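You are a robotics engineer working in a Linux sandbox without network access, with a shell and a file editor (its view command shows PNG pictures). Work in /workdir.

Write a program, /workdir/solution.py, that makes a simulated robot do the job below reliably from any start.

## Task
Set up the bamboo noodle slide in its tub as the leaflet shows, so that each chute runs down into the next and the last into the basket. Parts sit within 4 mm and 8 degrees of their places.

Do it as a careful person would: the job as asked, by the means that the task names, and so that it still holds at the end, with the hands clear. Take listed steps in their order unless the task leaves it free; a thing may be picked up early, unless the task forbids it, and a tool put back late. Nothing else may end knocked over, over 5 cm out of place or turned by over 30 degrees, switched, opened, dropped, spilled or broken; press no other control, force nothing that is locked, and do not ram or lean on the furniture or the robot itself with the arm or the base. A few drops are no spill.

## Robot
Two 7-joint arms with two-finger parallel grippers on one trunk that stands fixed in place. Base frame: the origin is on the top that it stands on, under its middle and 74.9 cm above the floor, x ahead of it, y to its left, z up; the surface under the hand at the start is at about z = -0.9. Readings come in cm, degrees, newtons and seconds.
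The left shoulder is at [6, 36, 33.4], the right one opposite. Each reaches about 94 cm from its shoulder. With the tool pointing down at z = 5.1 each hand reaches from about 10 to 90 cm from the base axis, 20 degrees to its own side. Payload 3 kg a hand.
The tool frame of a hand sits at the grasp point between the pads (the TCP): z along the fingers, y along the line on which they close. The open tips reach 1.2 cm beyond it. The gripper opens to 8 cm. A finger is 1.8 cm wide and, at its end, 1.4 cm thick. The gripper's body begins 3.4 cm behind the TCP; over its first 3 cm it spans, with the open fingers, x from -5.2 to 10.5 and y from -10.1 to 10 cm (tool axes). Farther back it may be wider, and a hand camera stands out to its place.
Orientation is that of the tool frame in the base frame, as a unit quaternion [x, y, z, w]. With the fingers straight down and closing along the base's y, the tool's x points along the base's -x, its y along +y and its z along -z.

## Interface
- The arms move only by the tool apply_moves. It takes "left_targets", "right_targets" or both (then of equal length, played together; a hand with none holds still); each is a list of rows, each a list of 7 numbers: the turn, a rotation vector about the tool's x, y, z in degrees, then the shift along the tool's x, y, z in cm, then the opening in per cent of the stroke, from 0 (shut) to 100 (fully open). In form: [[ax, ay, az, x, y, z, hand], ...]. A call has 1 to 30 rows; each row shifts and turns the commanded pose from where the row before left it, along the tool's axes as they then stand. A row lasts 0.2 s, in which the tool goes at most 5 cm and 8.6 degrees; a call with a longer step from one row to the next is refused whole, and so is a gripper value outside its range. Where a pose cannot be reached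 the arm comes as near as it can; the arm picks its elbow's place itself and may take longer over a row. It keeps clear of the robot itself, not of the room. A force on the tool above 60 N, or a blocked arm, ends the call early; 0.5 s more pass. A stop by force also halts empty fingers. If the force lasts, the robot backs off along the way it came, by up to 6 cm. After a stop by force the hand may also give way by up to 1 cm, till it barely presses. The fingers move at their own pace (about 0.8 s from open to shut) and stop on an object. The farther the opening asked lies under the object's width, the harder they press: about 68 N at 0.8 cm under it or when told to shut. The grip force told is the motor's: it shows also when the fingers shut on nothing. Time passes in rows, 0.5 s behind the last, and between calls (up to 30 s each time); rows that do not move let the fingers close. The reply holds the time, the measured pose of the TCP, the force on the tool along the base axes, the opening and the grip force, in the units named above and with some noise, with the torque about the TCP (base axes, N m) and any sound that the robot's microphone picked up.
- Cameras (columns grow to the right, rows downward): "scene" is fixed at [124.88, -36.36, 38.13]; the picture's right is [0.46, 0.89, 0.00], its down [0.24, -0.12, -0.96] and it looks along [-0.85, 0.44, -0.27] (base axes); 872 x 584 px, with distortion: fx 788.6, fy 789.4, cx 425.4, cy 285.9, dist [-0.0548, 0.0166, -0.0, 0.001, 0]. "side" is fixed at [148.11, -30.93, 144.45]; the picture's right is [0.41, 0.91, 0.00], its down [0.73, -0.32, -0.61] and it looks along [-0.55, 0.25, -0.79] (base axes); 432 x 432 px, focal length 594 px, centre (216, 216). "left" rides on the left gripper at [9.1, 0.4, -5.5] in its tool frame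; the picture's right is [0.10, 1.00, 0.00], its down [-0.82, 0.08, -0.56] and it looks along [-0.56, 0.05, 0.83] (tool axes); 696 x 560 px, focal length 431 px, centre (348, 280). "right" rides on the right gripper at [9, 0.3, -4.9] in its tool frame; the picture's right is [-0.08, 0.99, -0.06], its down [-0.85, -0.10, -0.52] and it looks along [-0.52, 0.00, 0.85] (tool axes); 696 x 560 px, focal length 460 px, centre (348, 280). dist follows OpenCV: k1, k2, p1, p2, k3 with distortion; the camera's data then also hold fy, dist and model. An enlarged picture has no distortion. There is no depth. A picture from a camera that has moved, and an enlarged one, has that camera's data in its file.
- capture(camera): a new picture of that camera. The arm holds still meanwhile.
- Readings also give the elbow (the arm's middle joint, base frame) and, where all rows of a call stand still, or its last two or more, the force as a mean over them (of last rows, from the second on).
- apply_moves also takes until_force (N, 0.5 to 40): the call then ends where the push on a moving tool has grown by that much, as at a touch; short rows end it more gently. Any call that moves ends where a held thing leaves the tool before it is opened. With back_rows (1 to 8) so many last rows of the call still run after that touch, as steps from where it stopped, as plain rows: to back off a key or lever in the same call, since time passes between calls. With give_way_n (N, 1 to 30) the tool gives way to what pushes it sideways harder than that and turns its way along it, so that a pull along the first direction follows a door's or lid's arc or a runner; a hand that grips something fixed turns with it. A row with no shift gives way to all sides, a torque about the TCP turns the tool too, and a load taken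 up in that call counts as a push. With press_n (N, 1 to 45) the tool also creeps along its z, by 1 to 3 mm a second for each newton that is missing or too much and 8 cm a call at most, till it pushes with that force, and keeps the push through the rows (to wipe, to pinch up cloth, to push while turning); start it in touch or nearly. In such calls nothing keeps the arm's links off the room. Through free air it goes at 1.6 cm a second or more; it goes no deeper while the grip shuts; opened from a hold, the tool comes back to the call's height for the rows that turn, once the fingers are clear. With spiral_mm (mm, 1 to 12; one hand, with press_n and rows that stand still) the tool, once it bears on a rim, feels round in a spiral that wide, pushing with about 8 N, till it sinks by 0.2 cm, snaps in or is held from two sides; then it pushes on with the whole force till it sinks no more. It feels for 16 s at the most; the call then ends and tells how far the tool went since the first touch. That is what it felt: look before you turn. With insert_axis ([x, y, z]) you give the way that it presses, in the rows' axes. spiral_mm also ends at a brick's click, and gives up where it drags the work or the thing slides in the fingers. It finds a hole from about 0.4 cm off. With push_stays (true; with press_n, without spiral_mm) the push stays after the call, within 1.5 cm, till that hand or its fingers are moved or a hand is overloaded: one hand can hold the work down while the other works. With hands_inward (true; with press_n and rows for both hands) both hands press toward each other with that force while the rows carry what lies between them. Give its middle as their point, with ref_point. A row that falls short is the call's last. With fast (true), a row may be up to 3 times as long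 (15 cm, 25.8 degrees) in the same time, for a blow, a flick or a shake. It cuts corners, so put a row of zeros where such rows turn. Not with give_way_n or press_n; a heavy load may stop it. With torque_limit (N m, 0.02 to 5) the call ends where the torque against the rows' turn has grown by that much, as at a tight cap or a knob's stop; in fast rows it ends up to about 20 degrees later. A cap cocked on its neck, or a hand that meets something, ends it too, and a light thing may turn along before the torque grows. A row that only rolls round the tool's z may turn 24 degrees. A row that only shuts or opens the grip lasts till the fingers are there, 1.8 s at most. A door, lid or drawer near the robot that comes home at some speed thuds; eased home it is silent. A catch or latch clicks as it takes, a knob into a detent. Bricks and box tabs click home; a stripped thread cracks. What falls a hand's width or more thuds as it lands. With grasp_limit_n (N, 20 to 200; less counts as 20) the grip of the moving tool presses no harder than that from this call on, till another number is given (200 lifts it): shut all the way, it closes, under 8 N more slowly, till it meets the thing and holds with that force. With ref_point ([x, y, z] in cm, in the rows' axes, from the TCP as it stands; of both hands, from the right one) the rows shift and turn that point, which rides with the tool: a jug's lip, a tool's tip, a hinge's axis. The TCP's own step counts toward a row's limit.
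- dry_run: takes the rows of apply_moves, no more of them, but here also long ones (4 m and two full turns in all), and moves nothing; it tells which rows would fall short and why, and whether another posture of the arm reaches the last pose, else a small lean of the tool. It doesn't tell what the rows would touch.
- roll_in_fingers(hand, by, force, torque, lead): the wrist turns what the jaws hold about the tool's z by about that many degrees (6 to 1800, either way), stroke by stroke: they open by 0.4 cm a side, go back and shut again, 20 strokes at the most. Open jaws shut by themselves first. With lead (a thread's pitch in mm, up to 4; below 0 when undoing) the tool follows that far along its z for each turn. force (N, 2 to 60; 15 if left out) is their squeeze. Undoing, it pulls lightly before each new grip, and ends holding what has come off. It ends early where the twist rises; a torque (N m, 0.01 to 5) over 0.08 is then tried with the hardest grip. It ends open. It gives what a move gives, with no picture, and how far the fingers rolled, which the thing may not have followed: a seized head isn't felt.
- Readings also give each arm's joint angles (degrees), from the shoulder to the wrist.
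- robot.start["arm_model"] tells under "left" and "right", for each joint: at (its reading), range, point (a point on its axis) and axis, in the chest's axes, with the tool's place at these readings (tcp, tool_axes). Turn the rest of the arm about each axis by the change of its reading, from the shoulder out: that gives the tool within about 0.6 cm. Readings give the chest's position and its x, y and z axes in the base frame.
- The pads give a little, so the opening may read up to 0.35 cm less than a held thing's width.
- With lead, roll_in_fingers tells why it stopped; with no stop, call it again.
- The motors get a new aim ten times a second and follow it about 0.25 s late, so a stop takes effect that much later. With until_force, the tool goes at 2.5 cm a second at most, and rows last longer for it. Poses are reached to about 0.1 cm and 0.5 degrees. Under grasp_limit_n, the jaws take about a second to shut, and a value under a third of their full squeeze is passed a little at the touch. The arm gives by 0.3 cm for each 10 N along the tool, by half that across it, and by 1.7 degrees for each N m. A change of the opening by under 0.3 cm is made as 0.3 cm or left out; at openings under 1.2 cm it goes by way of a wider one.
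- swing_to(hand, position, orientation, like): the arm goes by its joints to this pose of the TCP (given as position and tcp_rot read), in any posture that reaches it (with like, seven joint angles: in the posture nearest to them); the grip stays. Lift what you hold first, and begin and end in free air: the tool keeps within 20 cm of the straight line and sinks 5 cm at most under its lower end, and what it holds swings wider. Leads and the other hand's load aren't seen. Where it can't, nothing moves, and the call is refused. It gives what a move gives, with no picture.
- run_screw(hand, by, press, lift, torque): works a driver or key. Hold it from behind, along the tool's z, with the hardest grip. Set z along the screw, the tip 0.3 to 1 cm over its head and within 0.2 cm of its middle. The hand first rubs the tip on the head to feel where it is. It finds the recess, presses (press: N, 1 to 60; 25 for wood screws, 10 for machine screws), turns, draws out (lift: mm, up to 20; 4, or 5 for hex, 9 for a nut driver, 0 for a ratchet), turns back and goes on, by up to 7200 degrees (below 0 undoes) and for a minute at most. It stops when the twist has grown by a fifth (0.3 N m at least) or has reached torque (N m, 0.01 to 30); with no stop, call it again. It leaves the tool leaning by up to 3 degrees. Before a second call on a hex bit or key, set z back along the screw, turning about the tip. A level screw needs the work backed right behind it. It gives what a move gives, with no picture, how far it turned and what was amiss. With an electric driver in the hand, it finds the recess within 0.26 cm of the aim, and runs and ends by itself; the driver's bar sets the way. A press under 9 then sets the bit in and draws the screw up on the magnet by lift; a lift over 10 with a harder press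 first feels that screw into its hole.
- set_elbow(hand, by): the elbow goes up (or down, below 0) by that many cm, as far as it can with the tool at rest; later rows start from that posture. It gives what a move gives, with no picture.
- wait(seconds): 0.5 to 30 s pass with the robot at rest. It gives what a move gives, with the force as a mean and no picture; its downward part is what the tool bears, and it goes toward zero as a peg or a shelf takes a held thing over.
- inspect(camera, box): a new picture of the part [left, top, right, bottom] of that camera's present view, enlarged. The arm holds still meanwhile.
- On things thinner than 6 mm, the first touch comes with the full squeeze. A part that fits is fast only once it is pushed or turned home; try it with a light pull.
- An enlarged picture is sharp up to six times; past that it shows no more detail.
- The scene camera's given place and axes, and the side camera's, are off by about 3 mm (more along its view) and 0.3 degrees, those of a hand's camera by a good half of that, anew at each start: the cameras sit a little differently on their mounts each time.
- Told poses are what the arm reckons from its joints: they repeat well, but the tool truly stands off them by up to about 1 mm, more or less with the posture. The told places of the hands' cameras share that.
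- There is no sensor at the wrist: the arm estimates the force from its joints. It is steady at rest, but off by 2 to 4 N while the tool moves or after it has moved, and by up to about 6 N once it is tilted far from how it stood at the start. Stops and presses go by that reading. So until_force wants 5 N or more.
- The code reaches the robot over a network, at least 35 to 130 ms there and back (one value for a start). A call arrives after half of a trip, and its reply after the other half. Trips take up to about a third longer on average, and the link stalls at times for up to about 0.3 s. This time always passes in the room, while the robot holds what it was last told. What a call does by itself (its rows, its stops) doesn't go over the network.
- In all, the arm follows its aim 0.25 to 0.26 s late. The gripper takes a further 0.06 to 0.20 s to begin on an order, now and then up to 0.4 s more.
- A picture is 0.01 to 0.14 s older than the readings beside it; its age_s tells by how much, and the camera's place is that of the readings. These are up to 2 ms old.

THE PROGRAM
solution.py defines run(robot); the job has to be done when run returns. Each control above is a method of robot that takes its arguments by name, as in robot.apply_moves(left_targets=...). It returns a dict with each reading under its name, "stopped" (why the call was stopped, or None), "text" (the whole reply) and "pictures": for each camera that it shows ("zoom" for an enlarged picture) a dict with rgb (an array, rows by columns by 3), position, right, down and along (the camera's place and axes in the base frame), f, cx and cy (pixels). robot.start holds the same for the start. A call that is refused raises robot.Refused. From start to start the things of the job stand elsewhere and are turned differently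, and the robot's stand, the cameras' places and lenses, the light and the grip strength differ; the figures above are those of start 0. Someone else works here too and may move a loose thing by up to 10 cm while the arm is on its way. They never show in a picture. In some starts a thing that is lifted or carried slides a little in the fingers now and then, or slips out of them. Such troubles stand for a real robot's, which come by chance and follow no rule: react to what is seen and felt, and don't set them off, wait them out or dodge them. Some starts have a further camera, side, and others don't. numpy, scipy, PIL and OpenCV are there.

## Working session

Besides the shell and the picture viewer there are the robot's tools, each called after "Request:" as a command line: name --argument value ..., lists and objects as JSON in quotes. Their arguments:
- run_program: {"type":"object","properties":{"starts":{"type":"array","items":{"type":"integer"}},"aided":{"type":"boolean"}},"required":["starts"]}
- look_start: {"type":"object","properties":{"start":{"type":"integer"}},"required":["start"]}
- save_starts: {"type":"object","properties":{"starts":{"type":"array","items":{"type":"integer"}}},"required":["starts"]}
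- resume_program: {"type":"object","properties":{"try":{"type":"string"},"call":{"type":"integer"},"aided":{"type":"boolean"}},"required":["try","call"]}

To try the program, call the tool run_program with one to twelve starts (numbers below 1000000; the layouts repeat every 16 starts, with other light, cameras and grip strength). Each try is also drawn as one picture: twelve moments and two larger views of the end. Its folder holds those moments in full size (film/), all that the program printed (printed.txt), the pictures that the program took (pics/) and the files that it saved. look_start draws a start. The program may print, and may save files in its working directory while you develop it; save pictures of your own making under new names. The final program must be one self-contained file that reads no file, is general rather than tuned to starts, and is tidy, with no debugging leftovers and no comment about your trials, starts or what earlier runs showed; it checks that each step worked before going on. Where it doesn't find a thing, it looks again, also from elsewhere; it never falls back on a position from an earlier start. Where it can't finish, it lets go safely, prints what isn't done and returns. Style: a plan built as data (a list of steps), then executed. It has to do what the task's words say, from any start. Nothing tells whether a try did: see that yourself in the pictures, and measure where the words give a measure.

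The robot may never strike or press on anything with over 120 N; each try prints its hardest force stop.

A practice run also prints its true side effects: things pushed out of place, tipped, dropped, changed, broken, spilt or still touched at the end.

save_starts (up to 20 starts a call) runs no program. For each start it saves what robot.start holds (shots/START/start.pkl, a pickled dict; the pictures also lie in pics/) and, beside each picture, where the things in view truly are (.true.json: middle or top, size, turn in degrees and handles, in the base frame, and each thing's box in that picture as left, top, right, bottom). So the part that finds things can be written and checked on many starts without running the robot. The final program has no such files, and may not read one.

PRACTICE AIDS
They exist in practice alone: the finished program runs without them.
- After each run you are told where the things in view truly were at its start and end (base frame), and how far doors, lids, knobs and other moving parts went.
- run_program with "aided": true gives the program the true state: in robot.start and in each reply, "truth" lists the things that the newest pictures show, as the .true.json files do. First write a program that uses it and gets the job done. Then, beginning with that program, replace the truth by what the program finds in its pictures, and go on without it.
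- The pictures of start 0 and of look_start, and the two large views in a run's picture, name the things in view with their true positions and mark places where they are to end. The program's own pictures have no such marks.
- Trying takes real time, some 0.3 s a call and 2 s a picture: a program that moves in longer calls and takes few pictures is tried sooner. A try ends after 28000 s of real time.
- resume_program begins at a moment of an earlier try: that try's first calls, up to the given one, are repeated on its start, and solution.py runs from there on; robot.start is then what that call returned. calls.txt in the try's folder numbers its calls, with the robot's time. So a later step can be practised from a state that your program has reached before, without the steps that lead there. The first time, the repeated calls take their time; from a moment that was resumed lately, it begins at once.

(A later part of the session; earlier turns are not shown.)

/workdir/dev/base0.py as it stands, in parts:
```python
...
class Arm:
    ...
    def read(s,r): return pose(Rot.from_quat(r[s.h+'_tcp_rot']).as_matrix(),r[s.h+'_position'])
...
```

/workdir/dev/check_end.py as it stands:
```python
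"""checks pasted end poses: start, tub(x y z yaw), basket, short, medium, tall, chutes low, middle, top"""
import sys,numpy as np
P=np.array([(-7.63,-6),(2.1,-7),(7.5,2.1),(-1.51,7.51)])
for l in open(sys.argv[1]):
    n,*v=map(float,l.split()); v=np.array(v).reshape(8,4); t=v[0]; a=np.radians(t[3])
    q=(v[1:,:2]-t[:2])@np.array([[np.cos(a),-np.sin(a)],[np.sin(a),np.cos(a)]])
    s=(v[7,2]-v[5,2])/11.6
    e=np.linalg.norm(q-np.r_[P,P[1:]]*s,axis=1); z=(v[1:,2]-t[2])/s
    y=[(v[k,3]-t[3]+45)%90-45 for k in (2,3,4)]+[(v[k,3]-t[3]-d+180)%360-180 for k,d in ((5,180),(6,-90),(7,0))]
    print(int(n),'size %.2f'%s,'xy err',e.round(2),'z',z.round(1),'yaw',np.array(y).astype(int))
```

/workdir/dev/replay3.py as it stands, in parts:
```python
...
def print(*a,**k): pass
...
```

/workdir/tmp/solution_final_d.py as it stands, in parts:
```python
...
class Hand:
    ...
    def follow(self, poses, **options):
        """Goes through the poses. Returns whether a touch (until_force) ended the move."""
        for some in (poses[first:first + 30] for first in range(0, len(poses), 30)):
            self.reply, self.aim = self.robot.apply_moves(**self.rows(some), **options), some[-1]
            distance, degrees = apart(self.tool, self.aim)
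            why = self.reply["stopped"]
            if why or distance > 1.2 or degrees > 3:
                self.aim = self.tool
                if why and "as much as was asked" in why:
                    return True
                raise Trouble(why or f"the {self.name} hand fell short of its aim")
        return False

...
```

```bash
cd /workdir && cat > tmp/end037.txt <<'EOF'
6412 44.9 18.0 0.9 99 52.2 11.2 2.6 0 51.6 21.2 3.7 -81 41.6 25.3 6.7 8 37.5 15.3 9.6 97 51.7 21.3 8.6 -81 41.4 25.3 14.5 9 37.5 15.2 20.5 99
6413 43.0 15.4 0.8 108 51.1 9.9 2.5 0 49.1 19.6 3.6 17 38.7 22.0 6.6 108 36.2 11.7 9.5 108 49.1 19.7 8.4 -73 38.5 22.0 14.3 17 36.3 11.5 20.2 107
6414 50.2 1.4 1.5 83 55.4 -7.3 3.2 0 57.8 2.6 4.4 173 49.1 9.4 7.4 -97 42.2 0.8 10.4 174 57.8 2.7 9.3 -98 48.9 9.4 15.4 -7 42.3 0.7 21.5 83
6415 51.0 8.3 1.3 78 55.3 -0.3 3.0 0 58.3 9.0 4.1 79 50.4 16.1 7.0 -102 43.3 8.3 9.9 169 58.4 9.1 8.9 -101 50.3 16.1 14.7 -12 43.3 8.2 20.5 79
6400 44.1 12.1 0.6 108 51.9 6.9 2.3 0 50.0 16.2 3.4 -162 39.9 18.5 6.2 -71 37.5 8.5 9.1 19 50.0 16.3 8.0 -72 39.7 18.5 13.7 18 37.5 8.4 19.5 108
6401 50.3 5.3 1.4 72 53.5 -3.5 3.0 0 57.4 5.1 4.1 -18 50.7 12.8 6.9 -17 43.1 6.2 9.6 -108 57.4 5.2 8.6 -108 50.6 12.8 14.2 -18 43.1 6.1 19.8 72
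6402 50.1 3.9 1.4 79 54.7 -4.8 3.1 0 57.4 4.6 4.2 -101 49.5 11.6 7.1 -11 42.5 3.8 10.0 -101 57.4 4.7 9.0 -101 49.4 11.7 14.8 -11 42.4 3.7 20.6 79
6403 47.7 17.2 0.6 99 54.7 10.6 2.2 0 54.1 20.3 3.3 -171 44.5 24.1 6.2 -82 40.6 14.5 9.0 98 54.2 20.4 8.0 -81 44.4 24.1 13.7 10 40.7 14.4 19.4 99
6404 50.3 16.0 0.9 87 55.7 8.3 2.5 0 57.2 17.7 3.6 177 48.7 23.4 6.4 177 43.0 14.9 9.2 -92 57.3 17.8 8.2 -93 48.6 23.4 13.8 -3 43.0 14.8 19.4 87
6405 49.3 12.1 0.9 29 45.6 3.4 2.5 0 54.4 7.1 3.6 119 54.7 17.5 6.4 -149 44.4 17.8 9.3 119 54.5 7.1 8.3 -151 54.6 17.6 13.9 -61 44.3 17.7 19.6 30
6409 49.3 -2.7 1.5 79 54.0 -11.8 3.3 0 57.1 -1.9 4.5 -11 48.6 5.7 7.6 -10 41.0 -2.7 10.7 170 57.1 -1.7 9.6 -101 48.5 5.7 15.8 -11 41.0 -2.8 22.1 79
6411 49.5 8.1 1.5 91 55.4 1.1 3.0 0 56.1 10.2 4.1 -89 47.4 15.1 6.8 2 42.5 6.4 9.6 -178 56.1 10.3 8.6 -88 47.3 15.1 14.1 2 42.5 6.3 19.5 91
EOF
python3 dev/check_end.py tmp/end037.txt; cat runs/037_start6402/calls.txt | awk '{print $1,$2,$4}' | sed -n 200,420p | tr '\n' ';' | sed 's/apply_moves/m/g;s/capture/C/g;s/inspect/I/g;s/dry_run/d/g' | cut -c1-3000
```

```text
6412 size 1.03 xy err [0.03 0.08 0.05 0.05 0.07 0.17 0.07] z [ 1.7  2.7  5.7  8.5  7.5 13.3 19.1] yaw [ 0 -1 -2  0  0  0]
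6413 size 1.02 xy err [0.1  0.03 0.09 0.12 0.07 0.11 0.12] z [ 1.7  2.8  5.7  8.6  7.5 13.3 19.1] yaw [-1  0  0 -1 -1 -1]
6414 size 1.05 xy err [0.09 0.1  0.16 0.04 0.02 0.12 0.16] z [ 1.6  2.8  5.6  8.5  7.4 13.2 19. ] yaw [ 0  0  1 -1  0  0]
6415 size 1.00 xy err [0.11 0.1  0.11 0.09 0.23 0.21 0.19] z [ 1.7  2.8  5.7  8.6  7.6 13.4 19.2] yaw [1 0 1 1 0 1]
6400 size 0.99 xy err [0.25 0.06 0.08 0.13 0.09 0.13 0.03] z [ 1.7  2.8  5.6  8.6  7.5 13.2 19.1] yaw [0 1 1 0 0 0]
6401 size 0.97 xy err [0.03 0.06 0.09 0.15 0.08 0.02 0.16] z [ 1.7  2.8  5.7  8.5  7.5 13.3 19.1] yaw [0 1 0 0 0 0]
6402 size 1.00 xy err [0.18 0.04 0.07 0.08 0.08 0.08 0.16] z [ 1.7  2.8  5.7  8.6  7.6 13.4 19.2] yaw [0 0 0 0 0 0]
6403 size 0.98 xy err [0.12 0.07 0.06 0.09 0.09 0.12 0.19] z [ 1.6  2.7  5.7  8.5  7.5 13.3 19.1] yaw [ 0 -1 -1  0  1  0]
6404 size 0.97 xy err [0.04 0.05 0.08 0.03 0.19 0.08 0.12] z [ 1.7  2.8  5.7  8.6  7.6 13.4 19.2] yaw [0 0 1 0 0 0]
6405 size 0.97 xy err [0.04 0.03 0.07 0.07 0.11 0.2  0.19] z [ 1.6  2.8  5.6  8.6  7.6 13.3 19.2] yaw [0 2 0 0 0 1]
6409 size 1.08 xy err [0.22 0.04 0.04 0.07 0.22 0.13 0.07] z [ 1.7  2.8  5.7  8.5  7.5 13.3 19.1] yaw [0 1 1 0 0 0]
6411 size 0.94 xy err [0.15 0.06 0.01 0.16 0.13 0.1  0.26] z [ 1.6  2.8  5.6  8.6  7.6 13.4 19.2] yaw [0 1 1 1 1 0]
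200 418.6 d;201 424.6 m;202 425.9 d;203 432.9 m;204 436.1 m;205 436.1 C;206 436.2 I;207 436.8 I;208 438.9 m;209 439.8 m;210 443.4 m;211 443.5 C;212 443.6 I;213 445.2 m;214 446.8 m;215 455.4 d;216 462.1 m;217 468.7 m;218 470.0 m;219 470.1 C;220 470.2 I;221 472.8 m;222 473.7 m;223 474.7 m;224 476.4 m;225 476.5 C;226 476.6 I;227 479.0 m;228 480.0 m;229 481.8 m;230 481.8 C;231 481.9 I;232 484.4 m;233 485.7 m;234 487.5 m;235 487.5 C;236 487.6 I;237 489.9 m;238 491.5 m;239 492.5 m;240 493.4 m;241 495.2 m;242 495.2 C;243 495.3 I;244 497.7 m;245 499.7 m;246 500.7 m;247 501.6 m;248 502.6 m;249 504.3 m;250 504.4 C;251 504.5 I;252 506.8 m;253 509.1 m;254 510.9 m;255 510.9 C;256 511.0 I;257 513.3 m;258 516.2 m;259 517.2 m;260 518.2 m;261 520.0 m;262 520.0 C;263 520.1 I;264 522.5 m;265 522.7 d;266 525.5 m;267 525.6 C;268 525.7 I;269 528.3 m;270 529.2 m;271 530.2 m;272 531.1 m;273 532.9 m;274 533.0 C;275 533.0 I;276 535.4 m;277 536.3 m;278 538.0 m;279 538.1 C;280 538.2 I;281 540.4 m;282 541.4 m;283 543.1 m;284 543.2 C;285 543.3 I;286 545.6 m;287 546.6 m;288 548.3 m;289 548.4 C;290 548.5 I;291 550.8 m;292 551.8 m;293 552.8 m;294 553.7 m;295 554.7 m;296 556.3 m;297 557.9 m;298 559.7 m;299 560.4 d;300 566.5 m;301 568.4 m;302 569.5 m;303 571.5 m;304 571.7 d;305 578.2 m;306 578.4 d;307 586.0 m;308 586.1 C;309 586.2 d;310 591.8 m;311 591.9 C;312 592.0 d;313 596.8 m;314 596.8 C;315 597.0 d;316 600.5 m;317 600.6 C;318 600.8 d;319 605.1 m;320 605.2 C;321 605.4 d;322 610.9 m;323 611.0 C;324 611.1 d;325 617.7 m;326 617.9 d;327 625.8 m;328 628.2 m;329 628.2 C;330 628.4 d;331 633.1 m;332 633.2 C;333 633.4 d;334 638.5 m;335 638.6 C;336 638.7 d;337 641.7 m;338 641.8 C;339 641.9 d;340 646.7 m;341 646.8 C;342 646.9 d;343 652.1 m;344 652.1 C;345 652.3 d;346 658.3 m;347 659.7 swing_to;348 659.8 I;349 689.8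 d;350 694.6 m;351 694.7 C;352 694.8 I;353 695.3 I;354 697.4 m;355 698.4 m;356 699.3 m;357 702.7 m;358 702.8 C;359 702.9 I;360 704.5 m;361 706.1 m;362 706.5 d;363 713.1 m;364 716.4 m;365 716.5 C;366 716.6 I;367 718.9 m;368 719.9 m;369 720.8 m;370 723.4 m;371 723.5 C;372 723.6 I;373 726.0 m;374 728.2 m;375 728.3 C;376 728.4 I;377 730.1 d;378 736.6 m;379 739.0 m;380 740.0 d;381 745.2 m;382 745.2 C;383 745.4 I;384 745.9 I;385 747.5 m;386 748.5 m;387 749.4 m;388 750.4 m;389 753.9 m;390 754.0 C;391 754.1 I;392 755.7 m;393 757.3 m;394 757.7 d;395 764.2 m;396 765.2 m;397 765.3 C;398 765.4 I;399 767.5 m;400 768.5 m;401 771.0 m;402 771.1 C;403 771.2 I;404 773.4 m;405 775.6 m;406 775.7 C;407 775.8 I;408 777.3 d;409 784.0 m;410 786.2 m;411 788.3 d;412 795.1 m;413 795.1 C;414 795.2 I;415 795.7 I;416 797.1 m;417 798.0 m;418 801.4 m;419 801.5 C;420 801.6 I;
```

View /workdir/runs/037_start6402/film.png

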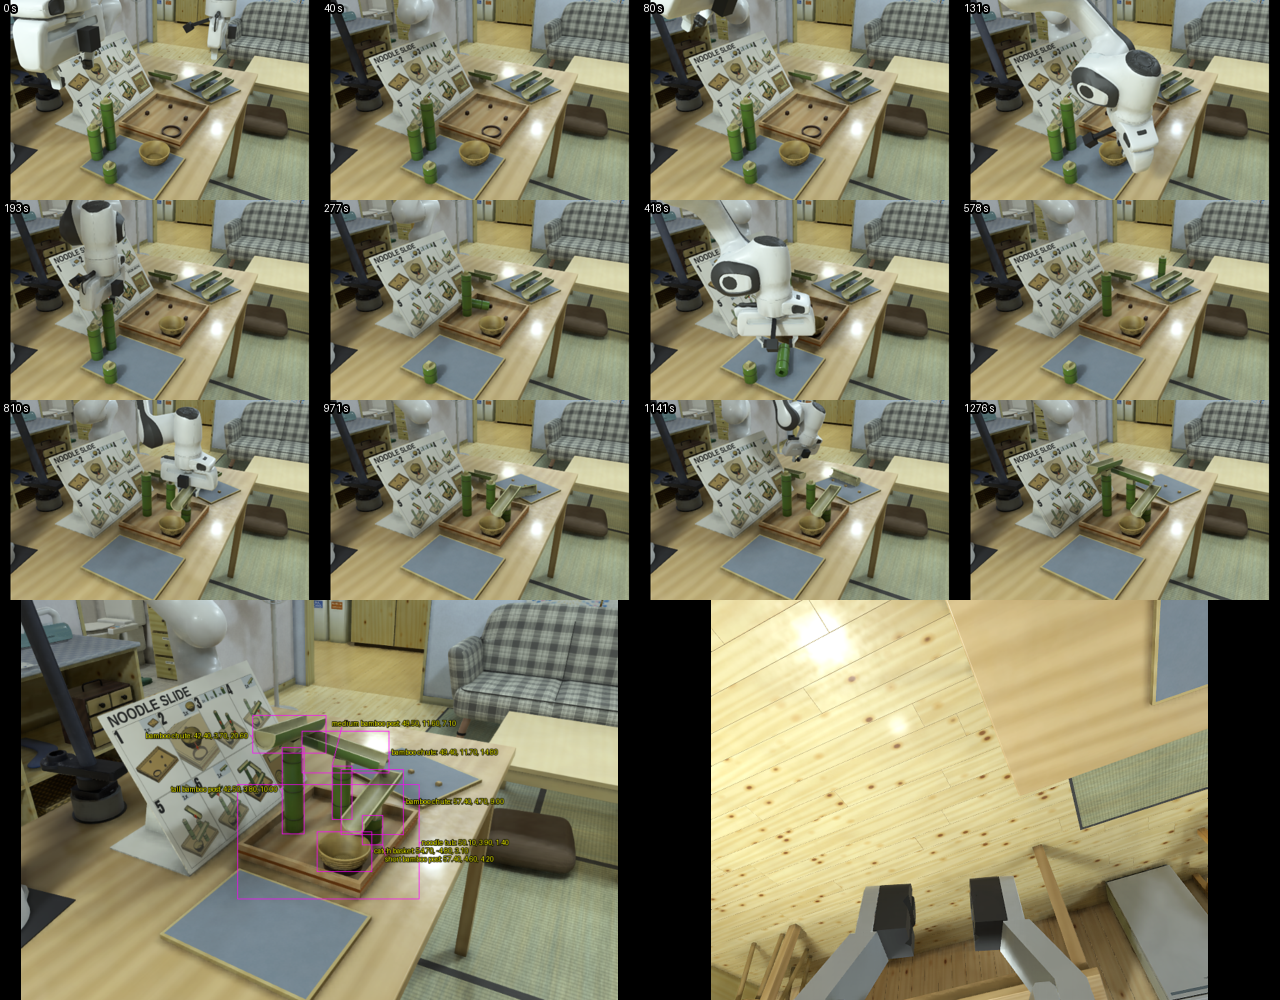

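Request:
save_starts --starts '[6402,6401,6409]'

```text
shots/6402: start.pkl, pics/000_scene.true.json, pics/000_right.true.json, pics/000_left.true.json, pics/000_side.true.json
shots/6401: start.pkl, pics/000_scene.true.json, pics/000_right.true.json, pics/000_left.true.json, pics/000_side.true.json
shots/6409: start.pkl, pics/000_scene.true.json, pics/000_right.true.json, pics/000_left.true.json, pics/000_side.true.json
```

```bash
cd /workdir && export OMP_NUM_THREADS=1 OPENBLAS_NUM_THREADS=1; (timeout 400 python3 dev/replay.py 037_start6401 > tmp/b.txt 2>&1 &); timeout 400 python3 dev/replay.py 037_start6402 > tmp/a.txt 2>&1; grep -v "settle\|touched" tmp/a.txt | sed 's/ cam \[.*//' | sed -n '/Looking again/,$p' | cut -c1-210 | head -48; echo; grep -v "settle\|touched" tmp/b.txt | sed 's/ cam \[.*//' | grep -B4 -A4 "Looking again" | cut -c1-330 | head -24
```

```text
Looking again: slip.
      [204_zoom.json survey] tub 0.86 [50.09  3.86  1.45] yaw 79.1 tilt 0.0 | leaflet 0.78 [26.28  7.19 13.28] yaw -9.4 tilt 0.0 | tall 1.02 [42.42  3.81 10.02] yaw 78.7 tilt 0.1 | basket 0.70 [54.66 -4.79  3.0
Next: medium post onto its peg.
   reach right medium [43.6  7.9  4. ] cost 10.4 grip 1023 [-0.7  0.1  3.3] lean 19 open 6.0 STOPOVER
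      unmoved tub 0.82
      [210_zoom.json close] medium 1.01 [43.62  7.96  4.01] yaw -87.7 tilt 79.0
      unmoved tub 0.78      unmoved leaflet 0.71      unmoved tall 0.88      unmoved basket 0.69      unmoved short 0.95      unmoved chute 0.58      unmoved chute 0.53      unmoved medium 1.04
   gripped 3.6072989149606327 3.61 miss [-0.01  0.02  0.  ]
   carry strain 6.4 rows 42 top 21
      [221_zoom.json close] medium 1.09 [ 49.94 -21.97   4.67] yaw -160.4 tilt 91.0
      in hand moved [ 0.07 -0.01 -0.06] [0.4 1.3 0.1]
   at [-0.03  0.02  2.2 ] deg 1.0
      [228_zoom.json close] medium 1.05 [ 50.07 -22.01   2.54] yaw -162.6 tilt 90.2
      in hand moved [-0.  0.  0.] [ 0.   0.1 -0. ]
   at [ 0.09 -0.02 -0.01] deg 0.3
      [233_zoom.json close] medium 1.12 [ 50.7  -21.81   2.54] yaw 17.2 tilt 89.9
   left at [ 0.73  0.18 -0.04] deg 40.4
Next: medium post onto its peg.
   reach left medium [ 50.7 -21.8   2.5] cost 9.4 grip 844 [-0.3 -0.1  9.5] lean 35 open 6.0 
      [240_zoom.json close] medium 1.01 [ 50.74 -21.86   2.57] yaw 16.7 tilt 90.1
      unmoved tub 0.80      unmoved leaflet 0.63      unmoved basket 0.70      unmoved short 0.91      unmoved chute 0.59      unmoved chute 0.52      unmoved medium 1.00
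      unmoved medium 0.82
   gripped 3.60729891500014 3.61 miss [-0.03 -0.02 -0.01]
   carry strain 6.5 rows 63 top 33
      unmoved tub 0.84
      [256_zoom.json close] medium 0.98 [49.57 11.57  9.28] yaw -101.1 tilt 0.5
      in hand moved [-0.07 -0.01 -0.06] [-0.2 -0.4  0.2]
   at [ 0.16 -0.05  2.09] deg 0.5
   OFF 261_left.json (1.413723020789031, 0.2853333338774394)
      unmoved tub 0.84
      [262_zoom.json close] medium 1.00 [49.43 11.61  8.46] yaw -101.1 tilt 0.2
      in hand moved [-0.    0.01  0.01] [-0.   0.1 -0.1]
   at [0.02 0.02 1.27] deg 0.3
   OFF 266_left.json (1.4429656258294046, 0.24241417143351673)
      unmoved tub 0.84
      [267_zoom.json close] medium 1.01 [49.46 11.59  8.48] yaw -101.2 tilt 0.2
      in hand moved [ 0. -0. -0.] [-0.   0.1  0.1]
   at [0.02 0.   1.29] deg 0.3
   OFF 271_left.json (1.4104549797566397, 0.37047020130788055)
      unmoved tub 0.82
      [272_zoom.json close] medium 0.96 [49.49 11.57  8.45] yaw -97.1 tilt 0.3
      in hand moved [ 0.   -0.   -0.01] [-0.2  0.1 -0.1]
   at [0.03 0.01 1.26] deg 3.8
   OFF 279_left.json (1.41738671685731, 0.6045693115368809)
      unmoved tub 0.84
      [280_zoom.json close] medium 1.00 [49.43 11.62  8.45] yaw -105.1 tilt 0.2
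      in hand moved [-0.01  0.01  0.02] [0.5 0.1 0.3]
   at [0.01 0.02 1.28] deg 4.2

   left at [-0.01  0.01 -0.01] deg 1.2
Next: short post onto its peg.
   reach right short [ 52.1 -30.9   3.7] cost 4.1 grip 886 [-0.   0.   3.6] lean 0 open 5.8 
      [178_zoom.json close] short 0.02 [ 52.8  -31.39   2.15] yaw -46.8 tilt 21.3
Looking again: the short post is not where it should be.
      [228_zoom.json survey] tub 0.87 [50.35  5.31  1.4 ] yaw 71.8 tilt 0.0 | leaflet 0.82 [24.75  4.07 13.24] yaw -12.3 tilt 0.0 | medium 1.03 [50.67 12.77  6.82] yaw -107.0 tilt 0.0 | tall 1.08 [43.07  6.16  9.61] yaw -18.3 tilt 0.1 | basket 0.75 [53.52 -3.45  2.99] yaw 118.8 tilt 0.4 | chute 0.75 [60.39 35.74  3.5 ] yaw -122.
Next: short post onto its peg.
   reach right short [ 53.1 -23.1   3.7] cost 4.0 grip 86 [-0.  -0.   3.6] lean 0 open 5.8 
      [233_zoom.json close] short 0.89 [ 53.05 -23.09   3.65] yaw -40.2 tilt 0.2
```

Request:
run_program --starts '[6406,6407,6408,6410,8006,8007,8008,8010,8012,8013,8014,8015]'

```text
start 6406: the program ran to its end; ended at 665 s after 346 calls; force stops 0; side effects: none; picture: runs/039_start6406/film.png
truly, at the start (base frame, cm): noodle tub middle [49.6, 13.6, 0.8], turned 92.0 degrees; catch basket middle [65.0, -14.8, 2.0], turned 35.0 degrees; short bamboo post middle [45.5, -28.3, 3.1], turned -123.0 degrees; bamboo chute middle [60.4, 41.9, 2.8], turned 92.0 degrees; medium bamboo post middle [44.0, -12.7, 6.0], turned 141.0 degrees; bamboo chute middle [49.4, 41.8, 2.8], turned -93.0 degrees; tall bamboo post middle [50.6, -10.5, 8.9], turned 78.0 degrees; bamboo chute middle [22.7, 39.2, 2.1], turned 159.0 degrees; bamboo post board middle [55.2, -17.8, -0.4], turned 102.0 degrees; chute board middle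 [51.8, 42.4, -0.1], turned 88.0 degrees
truly, at the end (base frame, cm): noodle tub middle [49.6, 13.6, 0.8], turned 91.0 degrees; catch basket middle [55.8, 6.1, 2.4], turned -42.0 degrees; short bamboo post middle [56.6, 15.9, 3.5], turned -178.0 degrees; bamboo chute middle [56.6, 16.0, 8.3], turned -89.0 degrees; medium bamboo post middle [47.3, 21.0, 6.4], turned 3.0 degrees; bamboo chute middle [47.2, 21.0, 14.1], turned 1.0 degrees; tall bamboo post middle [42.2, 11.9, 9.3], turned 93.0 degrees; bamboo chute middle [42.2, 11.8, 19.9], turned 92.0 degrees
Next: basket into the ring.
Looking again: stopped in row 7 (right hand): the held thing left the tool; the commanded pose is now the measured one.
Next: basket into the ring.
Next: tall post onto its peg.
Next: medium post onto its peg.
Next: short post onto its peg.
Next: chute onto the short post, running into the basket.
Next: chute onto the medium post, running into the low chute.
Next: chute onto the tall post, running into the middle chute.
The slide is set up.

start 6407: the program ran to its end; ended at 605 s after 323 calls; force stops 0; side effects: none; picture: runs/039_start6407/film.png
truly, at the start (base frame, cm): noodle tub middle [50.8, 14.0, 1.1], turned 74.0 degrees; catch basket middle [57.6, -9.4, 2.3], turned 85.0 degrees; short bamboo post middle [49.5, -24.1, 3.5], turned -165.0 degrees; bamboo chute middle [64.7, 36.8, 3.2], turned -62.0 degrees; medium bamboo post middle [41.2, -18.4, 6.5], turned 115.0 degrees; bamboo chute middle [52.2, 41.3, 3.2], turned -100.0 degrees; tall bamboo post middle [45.2, -6.0, 9.5], turned -157.0 degrees; bamboo chute middle [40.4, 43.2, 2.4], turned 85.0 degrees; bamboo post board middle [53.3, -16.2, -0.2], turned 91.0 degrees; chute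 board middle [54.5, 41.1, 0.2], turned 67.0 degrees
truly, at the end (base frame, cm): noodle tub middle [50.8, 14.0, 1.1], turned 74.0 degrees; catch basket middle [54.7, 4.7, 2.8], turned -35.0 degrees; short bamboo post middle [58.4, 14.0, 3.9], turned 164.0 degrees; bamboo chute middle [58.5, 14.1, 8.9], turned -106.0 degrees; medium bamboo post middle [50.9, 22.0, 7.0], turned -16.0 degrees; bamboo chute middle [50.8, 22.1, 14.9], turned -16.0 degrees; tall bamboo post middle [42.9, 14.6, 10.0], turned 164.0 degrees; bamboo chute middle [42.9, 14.5, 21.0], turned 74.0 degrees
Next: basket into the ring.
Next: tall post onto its peg.
Next: medium post onto its peg.
Next: short post onto its peg.
Next: chute onto the short post, running into the basket.
Next: chute onto the medium post, running into the low chute.
Next: chute onto the tall post, running into the middle chute.
Looking again: the chute is not where it should be.
Next: chute onto the tall post, running into the middle chute.
The slide is set up.

start 6408: the program ran to its end; ended at 610 s after 325 calls; force stops 0; side effects: none; picture: runs/039_start6408/film.png
truly, at the start (base frame, cm): noodle tub middle [49.2, 1.2, 1.5], turned 112.0 degrees; catch basket middle [65.9, -23.0, 2.7], turned 23.0 degrees; short bamboo post middle [49.8, -39.5, 3.7], turned 8.0 degrees; bamboo chute middle [54.9, 34.2, 3.5], turned 119.0 degrees; medium bamboo post middle [50.4, -22.6, 6.5], turned 84.0 degrees; bamboo chute middle [45.3, 29.2, 3.5], turned 124.0 degrees; tall bamboo post middle [42.7, -26.5, 9.2], turned -61.0 degrees; bamboo chute middle [34.0, 27.4, 3.5], turned -158.0 degrees; bamboo post board middle [57.3, -27.6, 0.4], turned 121.0 degrees; noodle slide leaflet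 middle [22.3, -0.7, 13.3], turned 95.0 degrees; chute board middle [47.6, 29.8, 0.8], turned 122.0 degrees
truly, at the end (base frame, cm): noodle tub middle [49.2, 1.1, 1.5], turned 112.0 degrees; catch basket middle [57.2, -3.4, 3.1], turned 84.0 degrees; short bamboo post middle [54.6, 5.5, 4.1], turned 112.0 degrees; bamboo chute middle [44.6, 6.9, 14.2], turned 22.0 degrees; medium bamboo post middle [44.7, 7.0, 6.9], turned 112.0 degrees; bamboo chute middle [43.3, -3.0, 19.7], turned 112.0 degrees; tall bamboo post middle [43.2, -2.9, 9.6], turned -68.0 degrees; bamboo chute middle [54.6, 5.6, 8.7], turned -67.0 degrees
Next: basket into the ring.
Next: tall post onto its peg.
Next: medium post onto its peg.
Next: short post onto its peg.
Next: chute onto the short post, running into the basket.
Next: chute onto the medium post, running into the low chute.
Next: chute onto the tall post, running into the middle chute.
Looking again: the chute is not where it should be.
Next: chute onto the tall post, running into the middle chute.
The slide is set up.

start 6410: the program ran to its end; ended at 627 s after 332 calls; force stops 0; side effects: none; picture: runs/039_start6410/film.png
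truly, at the start (base frame, cm): noodle tub middle [49.1, -4.2, 1.1], turned 87.0 degrees; catch basket middle [55.8, -26.7, 2.4], turned 95.0 degrees; short bamboo post middle [45.7, -39.6, 3.5], turned 167.0 degrees; bamboo chute middle [64.4, 28.7, 3.3], turned 83.0 degrees; medium bamboo post middle [45.9, -31.9, 6.4], turned -156.0 degrees; bamboo chute middle [57.3, 22.8, 3.3], turned 93.0 degrees; tall bamboo post middle [34.3, -29.6, 9.3], turned 10.0 degrees; bamboo chute middle [46.0, 27.1, 3.3], turned 86.0 degrees; bamboo post board middle [46.4, -32.4, 0.0], turned 88.0 degrees; noodle slide leaflet middle [23.3, 6.2, 12.8], turned 80.0 degrees; chute board middle [57.3, 22.9, 0.4], turned 93.0 degrees
truly, at the end (base frame, cm): noodle tub middle [49.2, -4.2, 1.1], turned 87.0 degrees; catch basket middle [54.7, -12.1, 2.8], turned -165.0 degrees; short bamboo post middle [56.2, -2.5, 3.9], turned -3.0 degrees; bamboo chute middle [47.3, 3.3, 14.3], turned -3.0 degrees; medium bamboo post middle [47.4, 3.3, 6.7], turned -92.0 degrees; bamboo chute middle [41.7, -5.5, 20.1], turned 88.0 degrees; tall bamboo post middle [41.6, -5.4, 9.6], turned -2.0 degrees; bamboo chute middle [56.2, -2.4, 8.6], turned -93.0 degrees
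Next: basket into the ring.
Next: tall post onto its peg.
Next: medium post onto its peg.
Next: short post onto its peg.
Looking again: stopped in row 13 (right hand): the held thing left the tool; the commanded pose is now the measured one.
Next: short post onto its peg.
Next: chute onto the short post, running into the basket.
Next: chute onto the medium post, running into the low chute.
Next: chute onto the tall post, running into the middle chute.
The slide is set up.

start 8006: the program ran to its end; ended at 1122 s after 537 calls; force stops 0; side effects: none; picture: runs/039_start8006/film.png
truly, at the start (base frame, cm): noodle tub middle [49.6, 13.6, 0.8], turned 92.0 degrees; catch basket middle [65.0, -14.8, 2.0], turned 35.0 degrees; short bamboo post middle [45.5, -28.3, 3.1], turned -123.0 degrees; bamboo chute middle [60.4, 41.9, 2.8], turned 92.0 degrees; medium bamboo post middle [44.0, -12.7, 6.0], turned 141.0 degrees; bamboo chute middle [49.4, 41.8, 2.8], turned -93.0 degrees; tall bamboo post middle [50.6, -10.5, 8.9], turned 78.0 degrees; bamboo chute middle [22.7, 39.2, 2.1], turned 158.0 degrees; bamboo post board middle [55.2, -17.8, -0.4], turned 102.0 degrees; chute board middle [51.8, 42.4, -0.1], turned 88.0 degrees
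truly, at the end (base frame, cm): noodle tub middle [49.6, 13.6, 0.8], turned 92.0 degrees; catch basket middle [55.7, 6.2, 2.4], turned 177.0 degrees; short bamboo post middle [56.6, 15.9, 3.5], turned -88.0 degrees; bamboo chute middle [56.6, 16.0, 8.3], turned -89.0 degrees; medium bamboo post middle [47.3, 21.0, 6.4], turned 2.0 degrees; bamboo chute middle [42.2, 11.8, 19.9], turned 91.0 degrees; tall bamboo post middle [42.2, 11.9, 9.3], turned 92.0 degrees; bamboo chute middle [47.2, 21.1, 14.1], turned 2.0 degrees
Next: basket into the ring.
Next: tall post onto its peg.
Looking again: stopped in row 16 (left hand): the held thing left the tool; the commanded pose is now the measured one.
Next: tall post onto its peg.
Next: medium post onto its peg.
Next: short post onto its peg.
Next: chute onto the short post, running into the basket.
Looking again: stopped in row 19 (left hand): the held thing left the tool; the commanded pose is now the measured one.
Next: chute onto the short post, running into the basket.
Next: chute onto the short post, running into the basket.
Next: chute onto the medium post, running into the low chute.
Looking again: stopped in row 25 (left hand): the held thing left the tool; the commanded pose is now the measured one.
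Next: chute onto the medium post, running into the low chute.
Next: chute onto the tall post, running into the middle chute.
Next: chute onto the tall post, running into the middle chute.
Next: chute onto the tall post, running into the middle chute.
The slide is set up.

start 8007: the program ran to its end; ended at 500 s after 274 calls; force stops 0; side effects: none; picture: runs/039_start8007/film.png
truly, at the start (base frame, cm): noodle tub middle [50.8, 14.0, 1.1], turned 74.0 degrees; catch basket middle [57.6, -9.4, 2.3], turned 85.0 degrees; short bamboo post middle [49.5, -24.1, 3.5], turned -165.0 degrees; bamboo chute middle [64.7, 36.8, 3.2], turned -62.0 degrees; medium bamboo post middle [41.2, -18.4, 6.5], turned 115.0 degrees; bamboo chute middle [52.2, 41.3, 3.2], turned -100.0 degrees; tall bamboo post middle [45.2, -6.0, 9.5], turned -157.0 degrees; bamboo chute middle [40.4, 43.2, 2.4], turned 85.0 degrees; bamboo post board middle [53.3, -16.2, -0.2], turned 91.0 degrees; noodle slide leaflet middle [20.2, 8.3, 12.7], turned 87.0 degrees; chute board middle [54.5, 41.1, 0.2], turned 67.0 degrees
truly, at the end (base frame, cm): noodle tub middle [50.8, 14.0, 1.1], turned 74.0 degrees; catch basket middle [54.6, 4.7, 2.8], turned -36.0 degrees; short bamboo post middle [58.4, 14.1, 3.9], turned 164.0 degrees; bamboo chute middle [58.4, 14.2, 8.9], turned -106.0 degrees; medium bamboo post middle [50.9, 22.1, 7.0], turned -16.0 degrees; bamboo chute middle [50.7, 22.1, 14.9], turned -16.0 degrees; tall bamboo post middle [42.9, 14.6, 10.0], turned 164.0 degrees; bamboo chute middle [42.8, 14.5, 21.0], turned 74.0 degrees
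Next: basket into the ring.
Next: tall post onto its peg.
Next: medium post onto its peg.
Next: short post onto its peg.
Next: chute onto the short post, running into the basket.
Next: chute onto the medium post, running into the low chute.
Next: chute onto the tall post, running into the middle chute.
The slide is set up.

start 8008: the program ran to its end; ended at 872 s after 466 calls; force stops 0; side effects: none; picture: runs/039_start8008/film.png
truly, at the start (base frame, cm): noodle tub middle [49.2, 1.2, 1.5], turned 112.0 degrees; catch basket middle [65.9, -23.0, 2.7], turned 23.0 degrees; short bamboo post middle [49.8, -39.5, 3.7], turned 8.0 degrees; bamboo chute middle [54.9, 34.2, 3.5], turned 125.0 degrees; medium bamboo post middle [50.4, -22.6, 6.5], turned 84.0 degrees; bamboo chute middle [45.3, 29.2, 3.5], turned 124.0 degrees; tall bamboo post middle [42.7, -26.5, 9.2], turned -61.0 degrees; bamboo chute middle [34.0, 27.4, 3.5], turned -158.0 degrees; bamboo post board middle [57.3, -27.6, 0.4], turned 121.0 degrees; noodle slide leaflet middle [22.3, -0.7, 13.3], turned 95.0 degrees; chute board middle [47.6, 29.8, 0.8], turned 122.0 degrees
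truly, at the end (base frame, cm): noodle tub middle [49.2, 1.2, 1.5], turned 112.0 degrees; catch basket middle [57.1, -3.4, 3.1], turned 91.0 degrees; short bamboo post middle [54.6, 5.5, 4.1], turned 112.0 degrees; bamboo chute middle [44.6, 7.0, 14.2], turned 22.0 degrees; medium bamboo post middle [44.7, 7.0, 6.9], turned 21.0 degrees; bamboo chute middle [43.2, -3.0, 19.7], turned 112.0 degrees; tall bamboo post middle [43.1, -2.9, 9.6], turned -69.0 degrees; bamboo chute middle [54.6, 5.6, 8.7], turned -68.0 degrees
Next: basket into the ring.
Next: tall post onto its peg.
Next: medium post onto its peg.
Looking again: stopped in row 22 (right hand): the held thing left the tool; the commanded pose is now the measured one.
Next: medium post onto its peg.
Next: medium post onto its peg.
Next: short post onto its peg.
Looking again: stopped in row 8 (right hand): the held thing left the tool; the commanded pose is now the measured one.
Next: short post onto its peg.
Next: short post onto its peg.
Next: chute onto the short post, running into the basket.
Next: chute onto the medium post, running into the low chute.
Next: chute onto the tall post, running into the middle chute.
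The slide is set up.

start 8010: the program ran to its end; ended at 495 s after 265 calls; force stops 0; side effects: none; picture: runs/039_start8010/film.png
truly, at the start (base frame, cm): noodle tub middle [49.1, -4.2, 1.1], turned 87.0 degrees; catch basket middle [55.8, -26.7, 2.4], turned 95.0 degrees; short bamboo post middle [45.7, -39.6, 3.5], turned 167.0 degrees; bamboo chute middle [64.4, 28.7, 3.3], turned 83.0 degrees; medium bamboo post middle [45.9, -31.9, 6.4], turned -156.0 degrees; bamboo chute middle [57.3, 22.8, 3.3], turned 93.0 degrees; tall bamboo post middle [34.3, -29.6, 9.3], turned 10.0 degrees; bamboo chute middle [46.0, 27.1, 3.3], turned 86.0 degrees; bamboo post board middle [46.4, -32.4, 0.0], turned 88.0 degrees; noodle slide leaflet middle [23.3, 6.2, 12.8], turned 80.0 degrees; chute board middle [57.3, 22.9, 0.4], turned 93.0 degrees
truly, at the end (base frame, cm): noodle tub middle [49.1, -4.2, 1.1], turned 87.0 degrees; catch basket middle [54.7, -12.1, 2.8], turned -165.0 degrees; short bamboo post middle [56.2, -2.5, 3.9], turned 177.0 degrees; bamboo chute middle [47.3, 3.3, 14.3], turned -3.0 degrees; medium bamboo post middle [47.4, 3.3, 6.7], turned -93.0 degrees; bamboo chute middle [41.6, -5.5, 20.1], turned 87.0 degrees; tall bamboo post middle [41.6, -5.4, 9.6], turned -1.0 degrees; bamboo chute middle [56.2, -2.4, 8.6], turned -93.0 degrees
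Next: basket into the ring.
Next: tall post onto its peg.
Next: medium post onto its peg.
Next: short post onto its peg.
Next: chute onto the short post, running into the basket.
Next: chute onto the medium post, running into the low chute.
Next: chute onto the tall post, running into the middle chute.
The slide is set up.

start 8012: the program ran to its end; ended at 453 s after 256 calls; force stops 0; side effects: none; picture: runs/039_start8012/film.png
truly, at the start (base frame, cm): noodle tub middle [44.9, 18.0, 0.9], turned 99.0 degrees; catch basket middle [62.2, -3.1, 2.2], turned 125.0 degrees; short bamboo post middle [68.1, -12.9, 3.3], turned 144.0 degrees; bamboo chute middle [52.2, 48.2, 3.0], turned -81.0 degrees; medium bamboo post middle [42.9, -1.0, 6.3], turned -4.0 degrees; bamboo chute middle [43.8, 46.7, 3.0], turned 100.0 degrees; tall bamboo post middle [54.4, -10.9, 9.2], turned 66.0 degrees; bamboo chute middle [33.9, 48.0, 3.0], turned -82.0 degrees; bamboo post board middle [55.1, -8.3, -0.3], turned 99.0 degrees; chute board middle [43.8, 46.8, 0.0], turned 99.0 degrees; noodle slide leaflet middle [20.7, 6.9, 12.5], turned 98.0 degrees
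truly, at the end (base frame, cm): noodle tub middle [44.9, 18.0, 0.9], turned 99.0 degrees; catch basket middle [52.1, 11.2, 2.6], turned 163.0 degrees; short bamboo post middle [51.6, 21.2, 3.7], turned -81.0 degrees; bamboo chute middle [51.5, 21.3, 8.6], turned -81.0 degrees; medium bamboo post middle [41.5, 25.2, 6.7], turned 9.0 degrees; bamboo chute middle [41.4, 25.2, 14.5], turned 9.0 degrees; tall bamboo post middle [37.5, 15.3, 9.6], turned 99.0 degrees; bamboo chute middle [37.5, 15.2, 20.5], turned 99.0 degrees
Next: basket into the ring.
Next: tall post onto its peg.
Next: medium post onto its peg.
Next: short post onto its peg.
Next: chute onto the short post, running into the basket.
Next: chute onto the medium post, running into the low chute.
Next: chute onto the tall post, running into the middle chute.
The slide is set up.

start 8013: the program ran to its end; ended at 610 s after 337 calls; force stops 0; side effects: none; picture: runs/039_start8013/film.png
truly, at the start (base frame, cm): noodle tub middle [43.0, 15.5, 0.8], turned 108.0 degrees; catch basket middle [57.5, -8.5, 2.0], turned -23.0 degrees; short bamboo post middle [59.2, -16.7, 3.2], turned -86.0 degrees; bamboo chute middle [52.5, 44.5, 3.0], turned 79.0 degrees; medium bamboo post middle [37.6, -8.5, 6.1], turned 150.0 degrees; bamboo chute middle [38.9, 47.5, 3.0], turned 92.0 degrees; tall bamboo post middle [37.7, -15.1, 9.0], turned 84.0 degrees; bamboo chute middle [23.6, 46.2, 1.2], turned 131.0 degrees; bamboo post board middle [48.4, -11.8, -0.4], turned 103.0 degrees
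truly, at the end (base frame, cm): noodle tub middle [43.0, 15.5, 0.8], turned 108.0 degrees; catch basket middle [51.2, 10.0, 2.5], turned 40.0 degrees; short bamboo post middle [49.1, 19.6, 3.6], turned 18.0 degrees; bamboo chute middle [49.0, 19.7, 8.4], turned -73.0 degrees; medium bamboo post middle [38.6, 22.1, 6.6], turned 109.0 degrees; bamboo chute middle [38.5, 22.0, 14.3], turned 17.0 degrees; tall bamboo post middle [36.2, 11.7, 9.5], turned 108.0 degrees; bamboo chute middle [36.2, 11.6, 20.2], turned 108.0 degrees; chute board middle [40.7, 45.7, 0.0], turned 99.0 degrees
Next: basket into the ring.
Next: tall post onto its peg.
Next: medium post onto its peg.
Next: short post onto its peg.
Next: chute onto the short post, running into the basket.
Next: chute onto the medium post, running into the low chute.
Next: chute onto the tall post, running into the middle chute.
Next: chute onto the tall post, running into the middle chute.
Next: chute onto the tall post, running into the middle chute.
The slide is set up.

start 8014: the program ran to its end; ended at 612 s after 341 calls; force stops 0; side effects: none; picture: runs/039_start8014/film.png
truly, at the start (base frame, cm): noodle tub middle [50.3, 1.4, 1.5], turned 83.0 degrees; catch basket middle [57.5, -20.1, 2.7], turned 34.0 degrees; short bamboo post middle [61.4, -38.5, 3.9], turned 71.0 degrees; bamboo chute middle [63.4, 35.3, 3.7], turned 78.0 degrees; medium bamboo post middle [43.5, -23.3, 6.9], turned -100.0 degrees; bamboo chute middle [53.6, 33.6, 3.7], turned 104.0 degrees; tall bamboo post middle [48.0, -32.5, 10.0], turned 159.0 degrees; bamboo chute middle [36.5, 31.8, 1.8], turned 99.0 degrees; bamboo post board middle [53.2, -27.4, 0.2], turned 79.0 degrees; noodle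 slide leaflet middle [21.6, 3.4, 13.1], turned 98.0 degrees; chute board middle [53.6, 33.7, 0.6], turned 104.0 degrees
truly, at the end (base frame, cm): noodle tub middle [50.3, 1.4, 1.5], turned 83.0 degrees; catch basket middle [55.5, -7.3, 3.2], turned 95.0 degrees; short bamboo post middle [57.8, 2.6, 4.4], turned 83.0 degrees; bamboo chute middle [57.9, 2.7, 9.3], turned -97.0 degrees; medium bamboo post middle [49.1, 9.4, 7.4], turned -97.0 degrees; bamboo chute middle [49.0, 9.5, 15.4], turned -7.0 degrees; tall bamboo post middle [42.3, 0.8, 10.4], turned 172.0 degrees; bamboo chute middle [42.3, 0.6, 21.5], turned 83.0 degrees
Next: basket into the ring.
Next: tall post onto its peg.
Next: medium post onto its peg.
Next: short post onto its peg.
Next: chute onto the short post, running into the basket.
Next: chute onto the medium post, running into the low chute.
Next: chute onto the tall post, running into the middle chute.
Next: chute onto the tall post, running into the middle chute.
Next: chute onto the tall post, running into the middle chute.
The slide is set up.

start 8015: the program ran to its end; ended at 682 s after 368 calls; force stops 0; side effects: none; picture: runs/039_start8015/film.png
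truly, at the start (base frame, cm): noodle tub middle [51.0, 8.3, 1.3], turned 78.0 degrees; catch basket middle [59.5, -19.6, 2.6], turned -18.0 degrees; short bamboo post middle [67.9, -35.0, 1.5], turned -145.0 degrees; bamboo chute middle [55.1, 40.9, 3.4], turned 94.0 degrees; medium bamboo post middle [49.1, -21.3, 6.6], turned -84.0 degrees; bamboo chute middle [48.7, 39.8, 3.4], turned 99.0 degrees; tall bamboo post middle [48.1, -12.4, 9.5], turned -174.0 degrees; bamboo chute middle [37.1, 41.3, 3.4], turned -72.0 degrees; bamboo post board middle [54.5, -20.3, 0.1], turned 89.0 degrees; chute board middle [48.7, 39.9, 0.5], turned 99.0 degrees; noodle slide leaflet middle [21.0, 8.8, 13.0], turned 96.0 degrees
truly, at the end (base frame, cm): noodle tub middle [51.0, 8.3, 1.3], turned 78.0 degrees; catch basket middle [55.3, -0.3, 3.1], turned 3.0 degrees; short bamboo post middle [58.3, 9.0, 4.1], turned 169.0 degrees; bamboo chute middle [50.4, 16.1, 14.7], turned -12.0 degrees; medium bamboo post middle [50.5, 16.1, 7.0], turned -102.0 degrees; bamboo chute middle [43.3, 8.3, 20.5], turned 78.0 degrees; tall bamboo post middle [43.3, 8.4, 9.9], turned 171.0 degrees; bamboo chute middle [58.4, 9.1, 8.9], turned -101.0 degrees
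Next: basket into the ring.
Next: tall post onto its peg.
Next: medium post onto its peg.
Next: short post onto its peg.
Looking again: stopped in row 16 (right hand): the held thing left the tool; the commanded pose is now the measured one.
Next: short post onto its peg.
Next: short post onto its peg.
Next: chute onto the short post, running into the basket.
Next: chute onto the medium post, running into the low chute.
Next: chute onto the medium post, running into the low chute.
Next: chute onto the tall post, running into the middle chute.
The slide is set up.
```

```bash
cd /workdir && cmp solution.py tmp/solution_final_d.py && echo same && python3 -c "import ast;ast.parse(open('solution.py').read());print('parses')" && wc -l solution.py && grep -nE "open\(|pickle|truth|DEBUG|imwrite|\.save\(" solution.py; ls; sed -n 1,80p dev/check_end.py
```

```text
same
parses
1783 solution.py
build.sh
dev
ed.py
leaf.py
log.sh
mont.py
pics
runs
shots
solution.py
src
start0
tmp
truth.py
vs.py
"""checks pasted end poses: start, tub(x y z yaw), basket, short, medium, tall, chutes low, middle, top"""
import sys,numpy as np
P=np.array([(-7.63,-6),(2.1,-7),(7.5,2.1),(-1.51,7.51)])
for l in open(sys.argv[1]):
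    n,*v=map(float,l.split()); v=np.array(v).reshape(8,4); t=v[0]; a=np.radians(t[3])
    q=(v[1:,:2]-t[:2])@np.array([[np.cos(a),-np.sin(a)],[np.sin(a),np.cos(a)]])
    s=(v[7,2]-v[5,2])/11.6
    e=np.linalg.norm(q-np.r_[P,P[1:]]*s,axis=1); z=(v[1:,2]-t[2])/s
    y=[(v[k,3]-t[3]+45)%90-45 for k in (2,3,4)]+[(v[k,3]-t[3]-d+180)%360-180 for k,d in ((5,180),(6,-90),(7,0))]
    print(int(n),'size %.2f'%s,'xy err',e.round(2),'z',z.round(1),'yaw',np.array(y).astype(int))
```

```bash
cd /workdir && ls -d */ ; ls -d */*039* */*037* 2>/dev/null | head -40; ls tmp | tail -40
```

```text
dev/
pics/
runs/
shots/
src/
start0/
tmp/
runs/037_start6400
runs/037_start6401
runs/037_start6402
runs/037_start6403
runs/037_start6404
runs/037_start6405
runs/037_start6409
runs/037_start6411
runs/037_start6412
runs/037_start6413
runs/037_start6414
runs/037_start6415
runs/039_start6406
runs/039_start6407
runs/039_start6408
runs/039_start6410
runs/039_start8006
runs/039_start8007
runs/039_start8008
runs/039_start8010
runs/039_start8012
runs/039_start8013
runs/039_start8014
runs/039_start8015
tmp/end037.txt
slip_027_start107.txt
slip_028_start115.txt
slip_028_start116.txt
slip_028_start1600.txt
slip_028_start1613.txt
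slip_028_start1615.txt
slip_030_start1613.txt
slip_030_start61.txt
slip_030_start77.txt
slip_032_start3202.txt
slip_032_start3203.txt
slip_032_start3204.txt
slip_032_start3214.txt
slip_034_start4800.txt
slip_034_start4803.txt
slip_034_start4811.txt
sliplist.txt
solution_final_b.py
solution_final_c.py
solution_final_d.py
solution_run027.py
src_ctx1
src_ctx2
src_ctx3
src_ctx4
src_ctx5
src_ctx7
src_ctx8_b
src_ctx8_c
src_ctx8_d
src_ctx8_e
src_frozen
state.pkl
stop3.py
t.py
w1.txt
w2.txt
x.py
x1.py
x2.py
```

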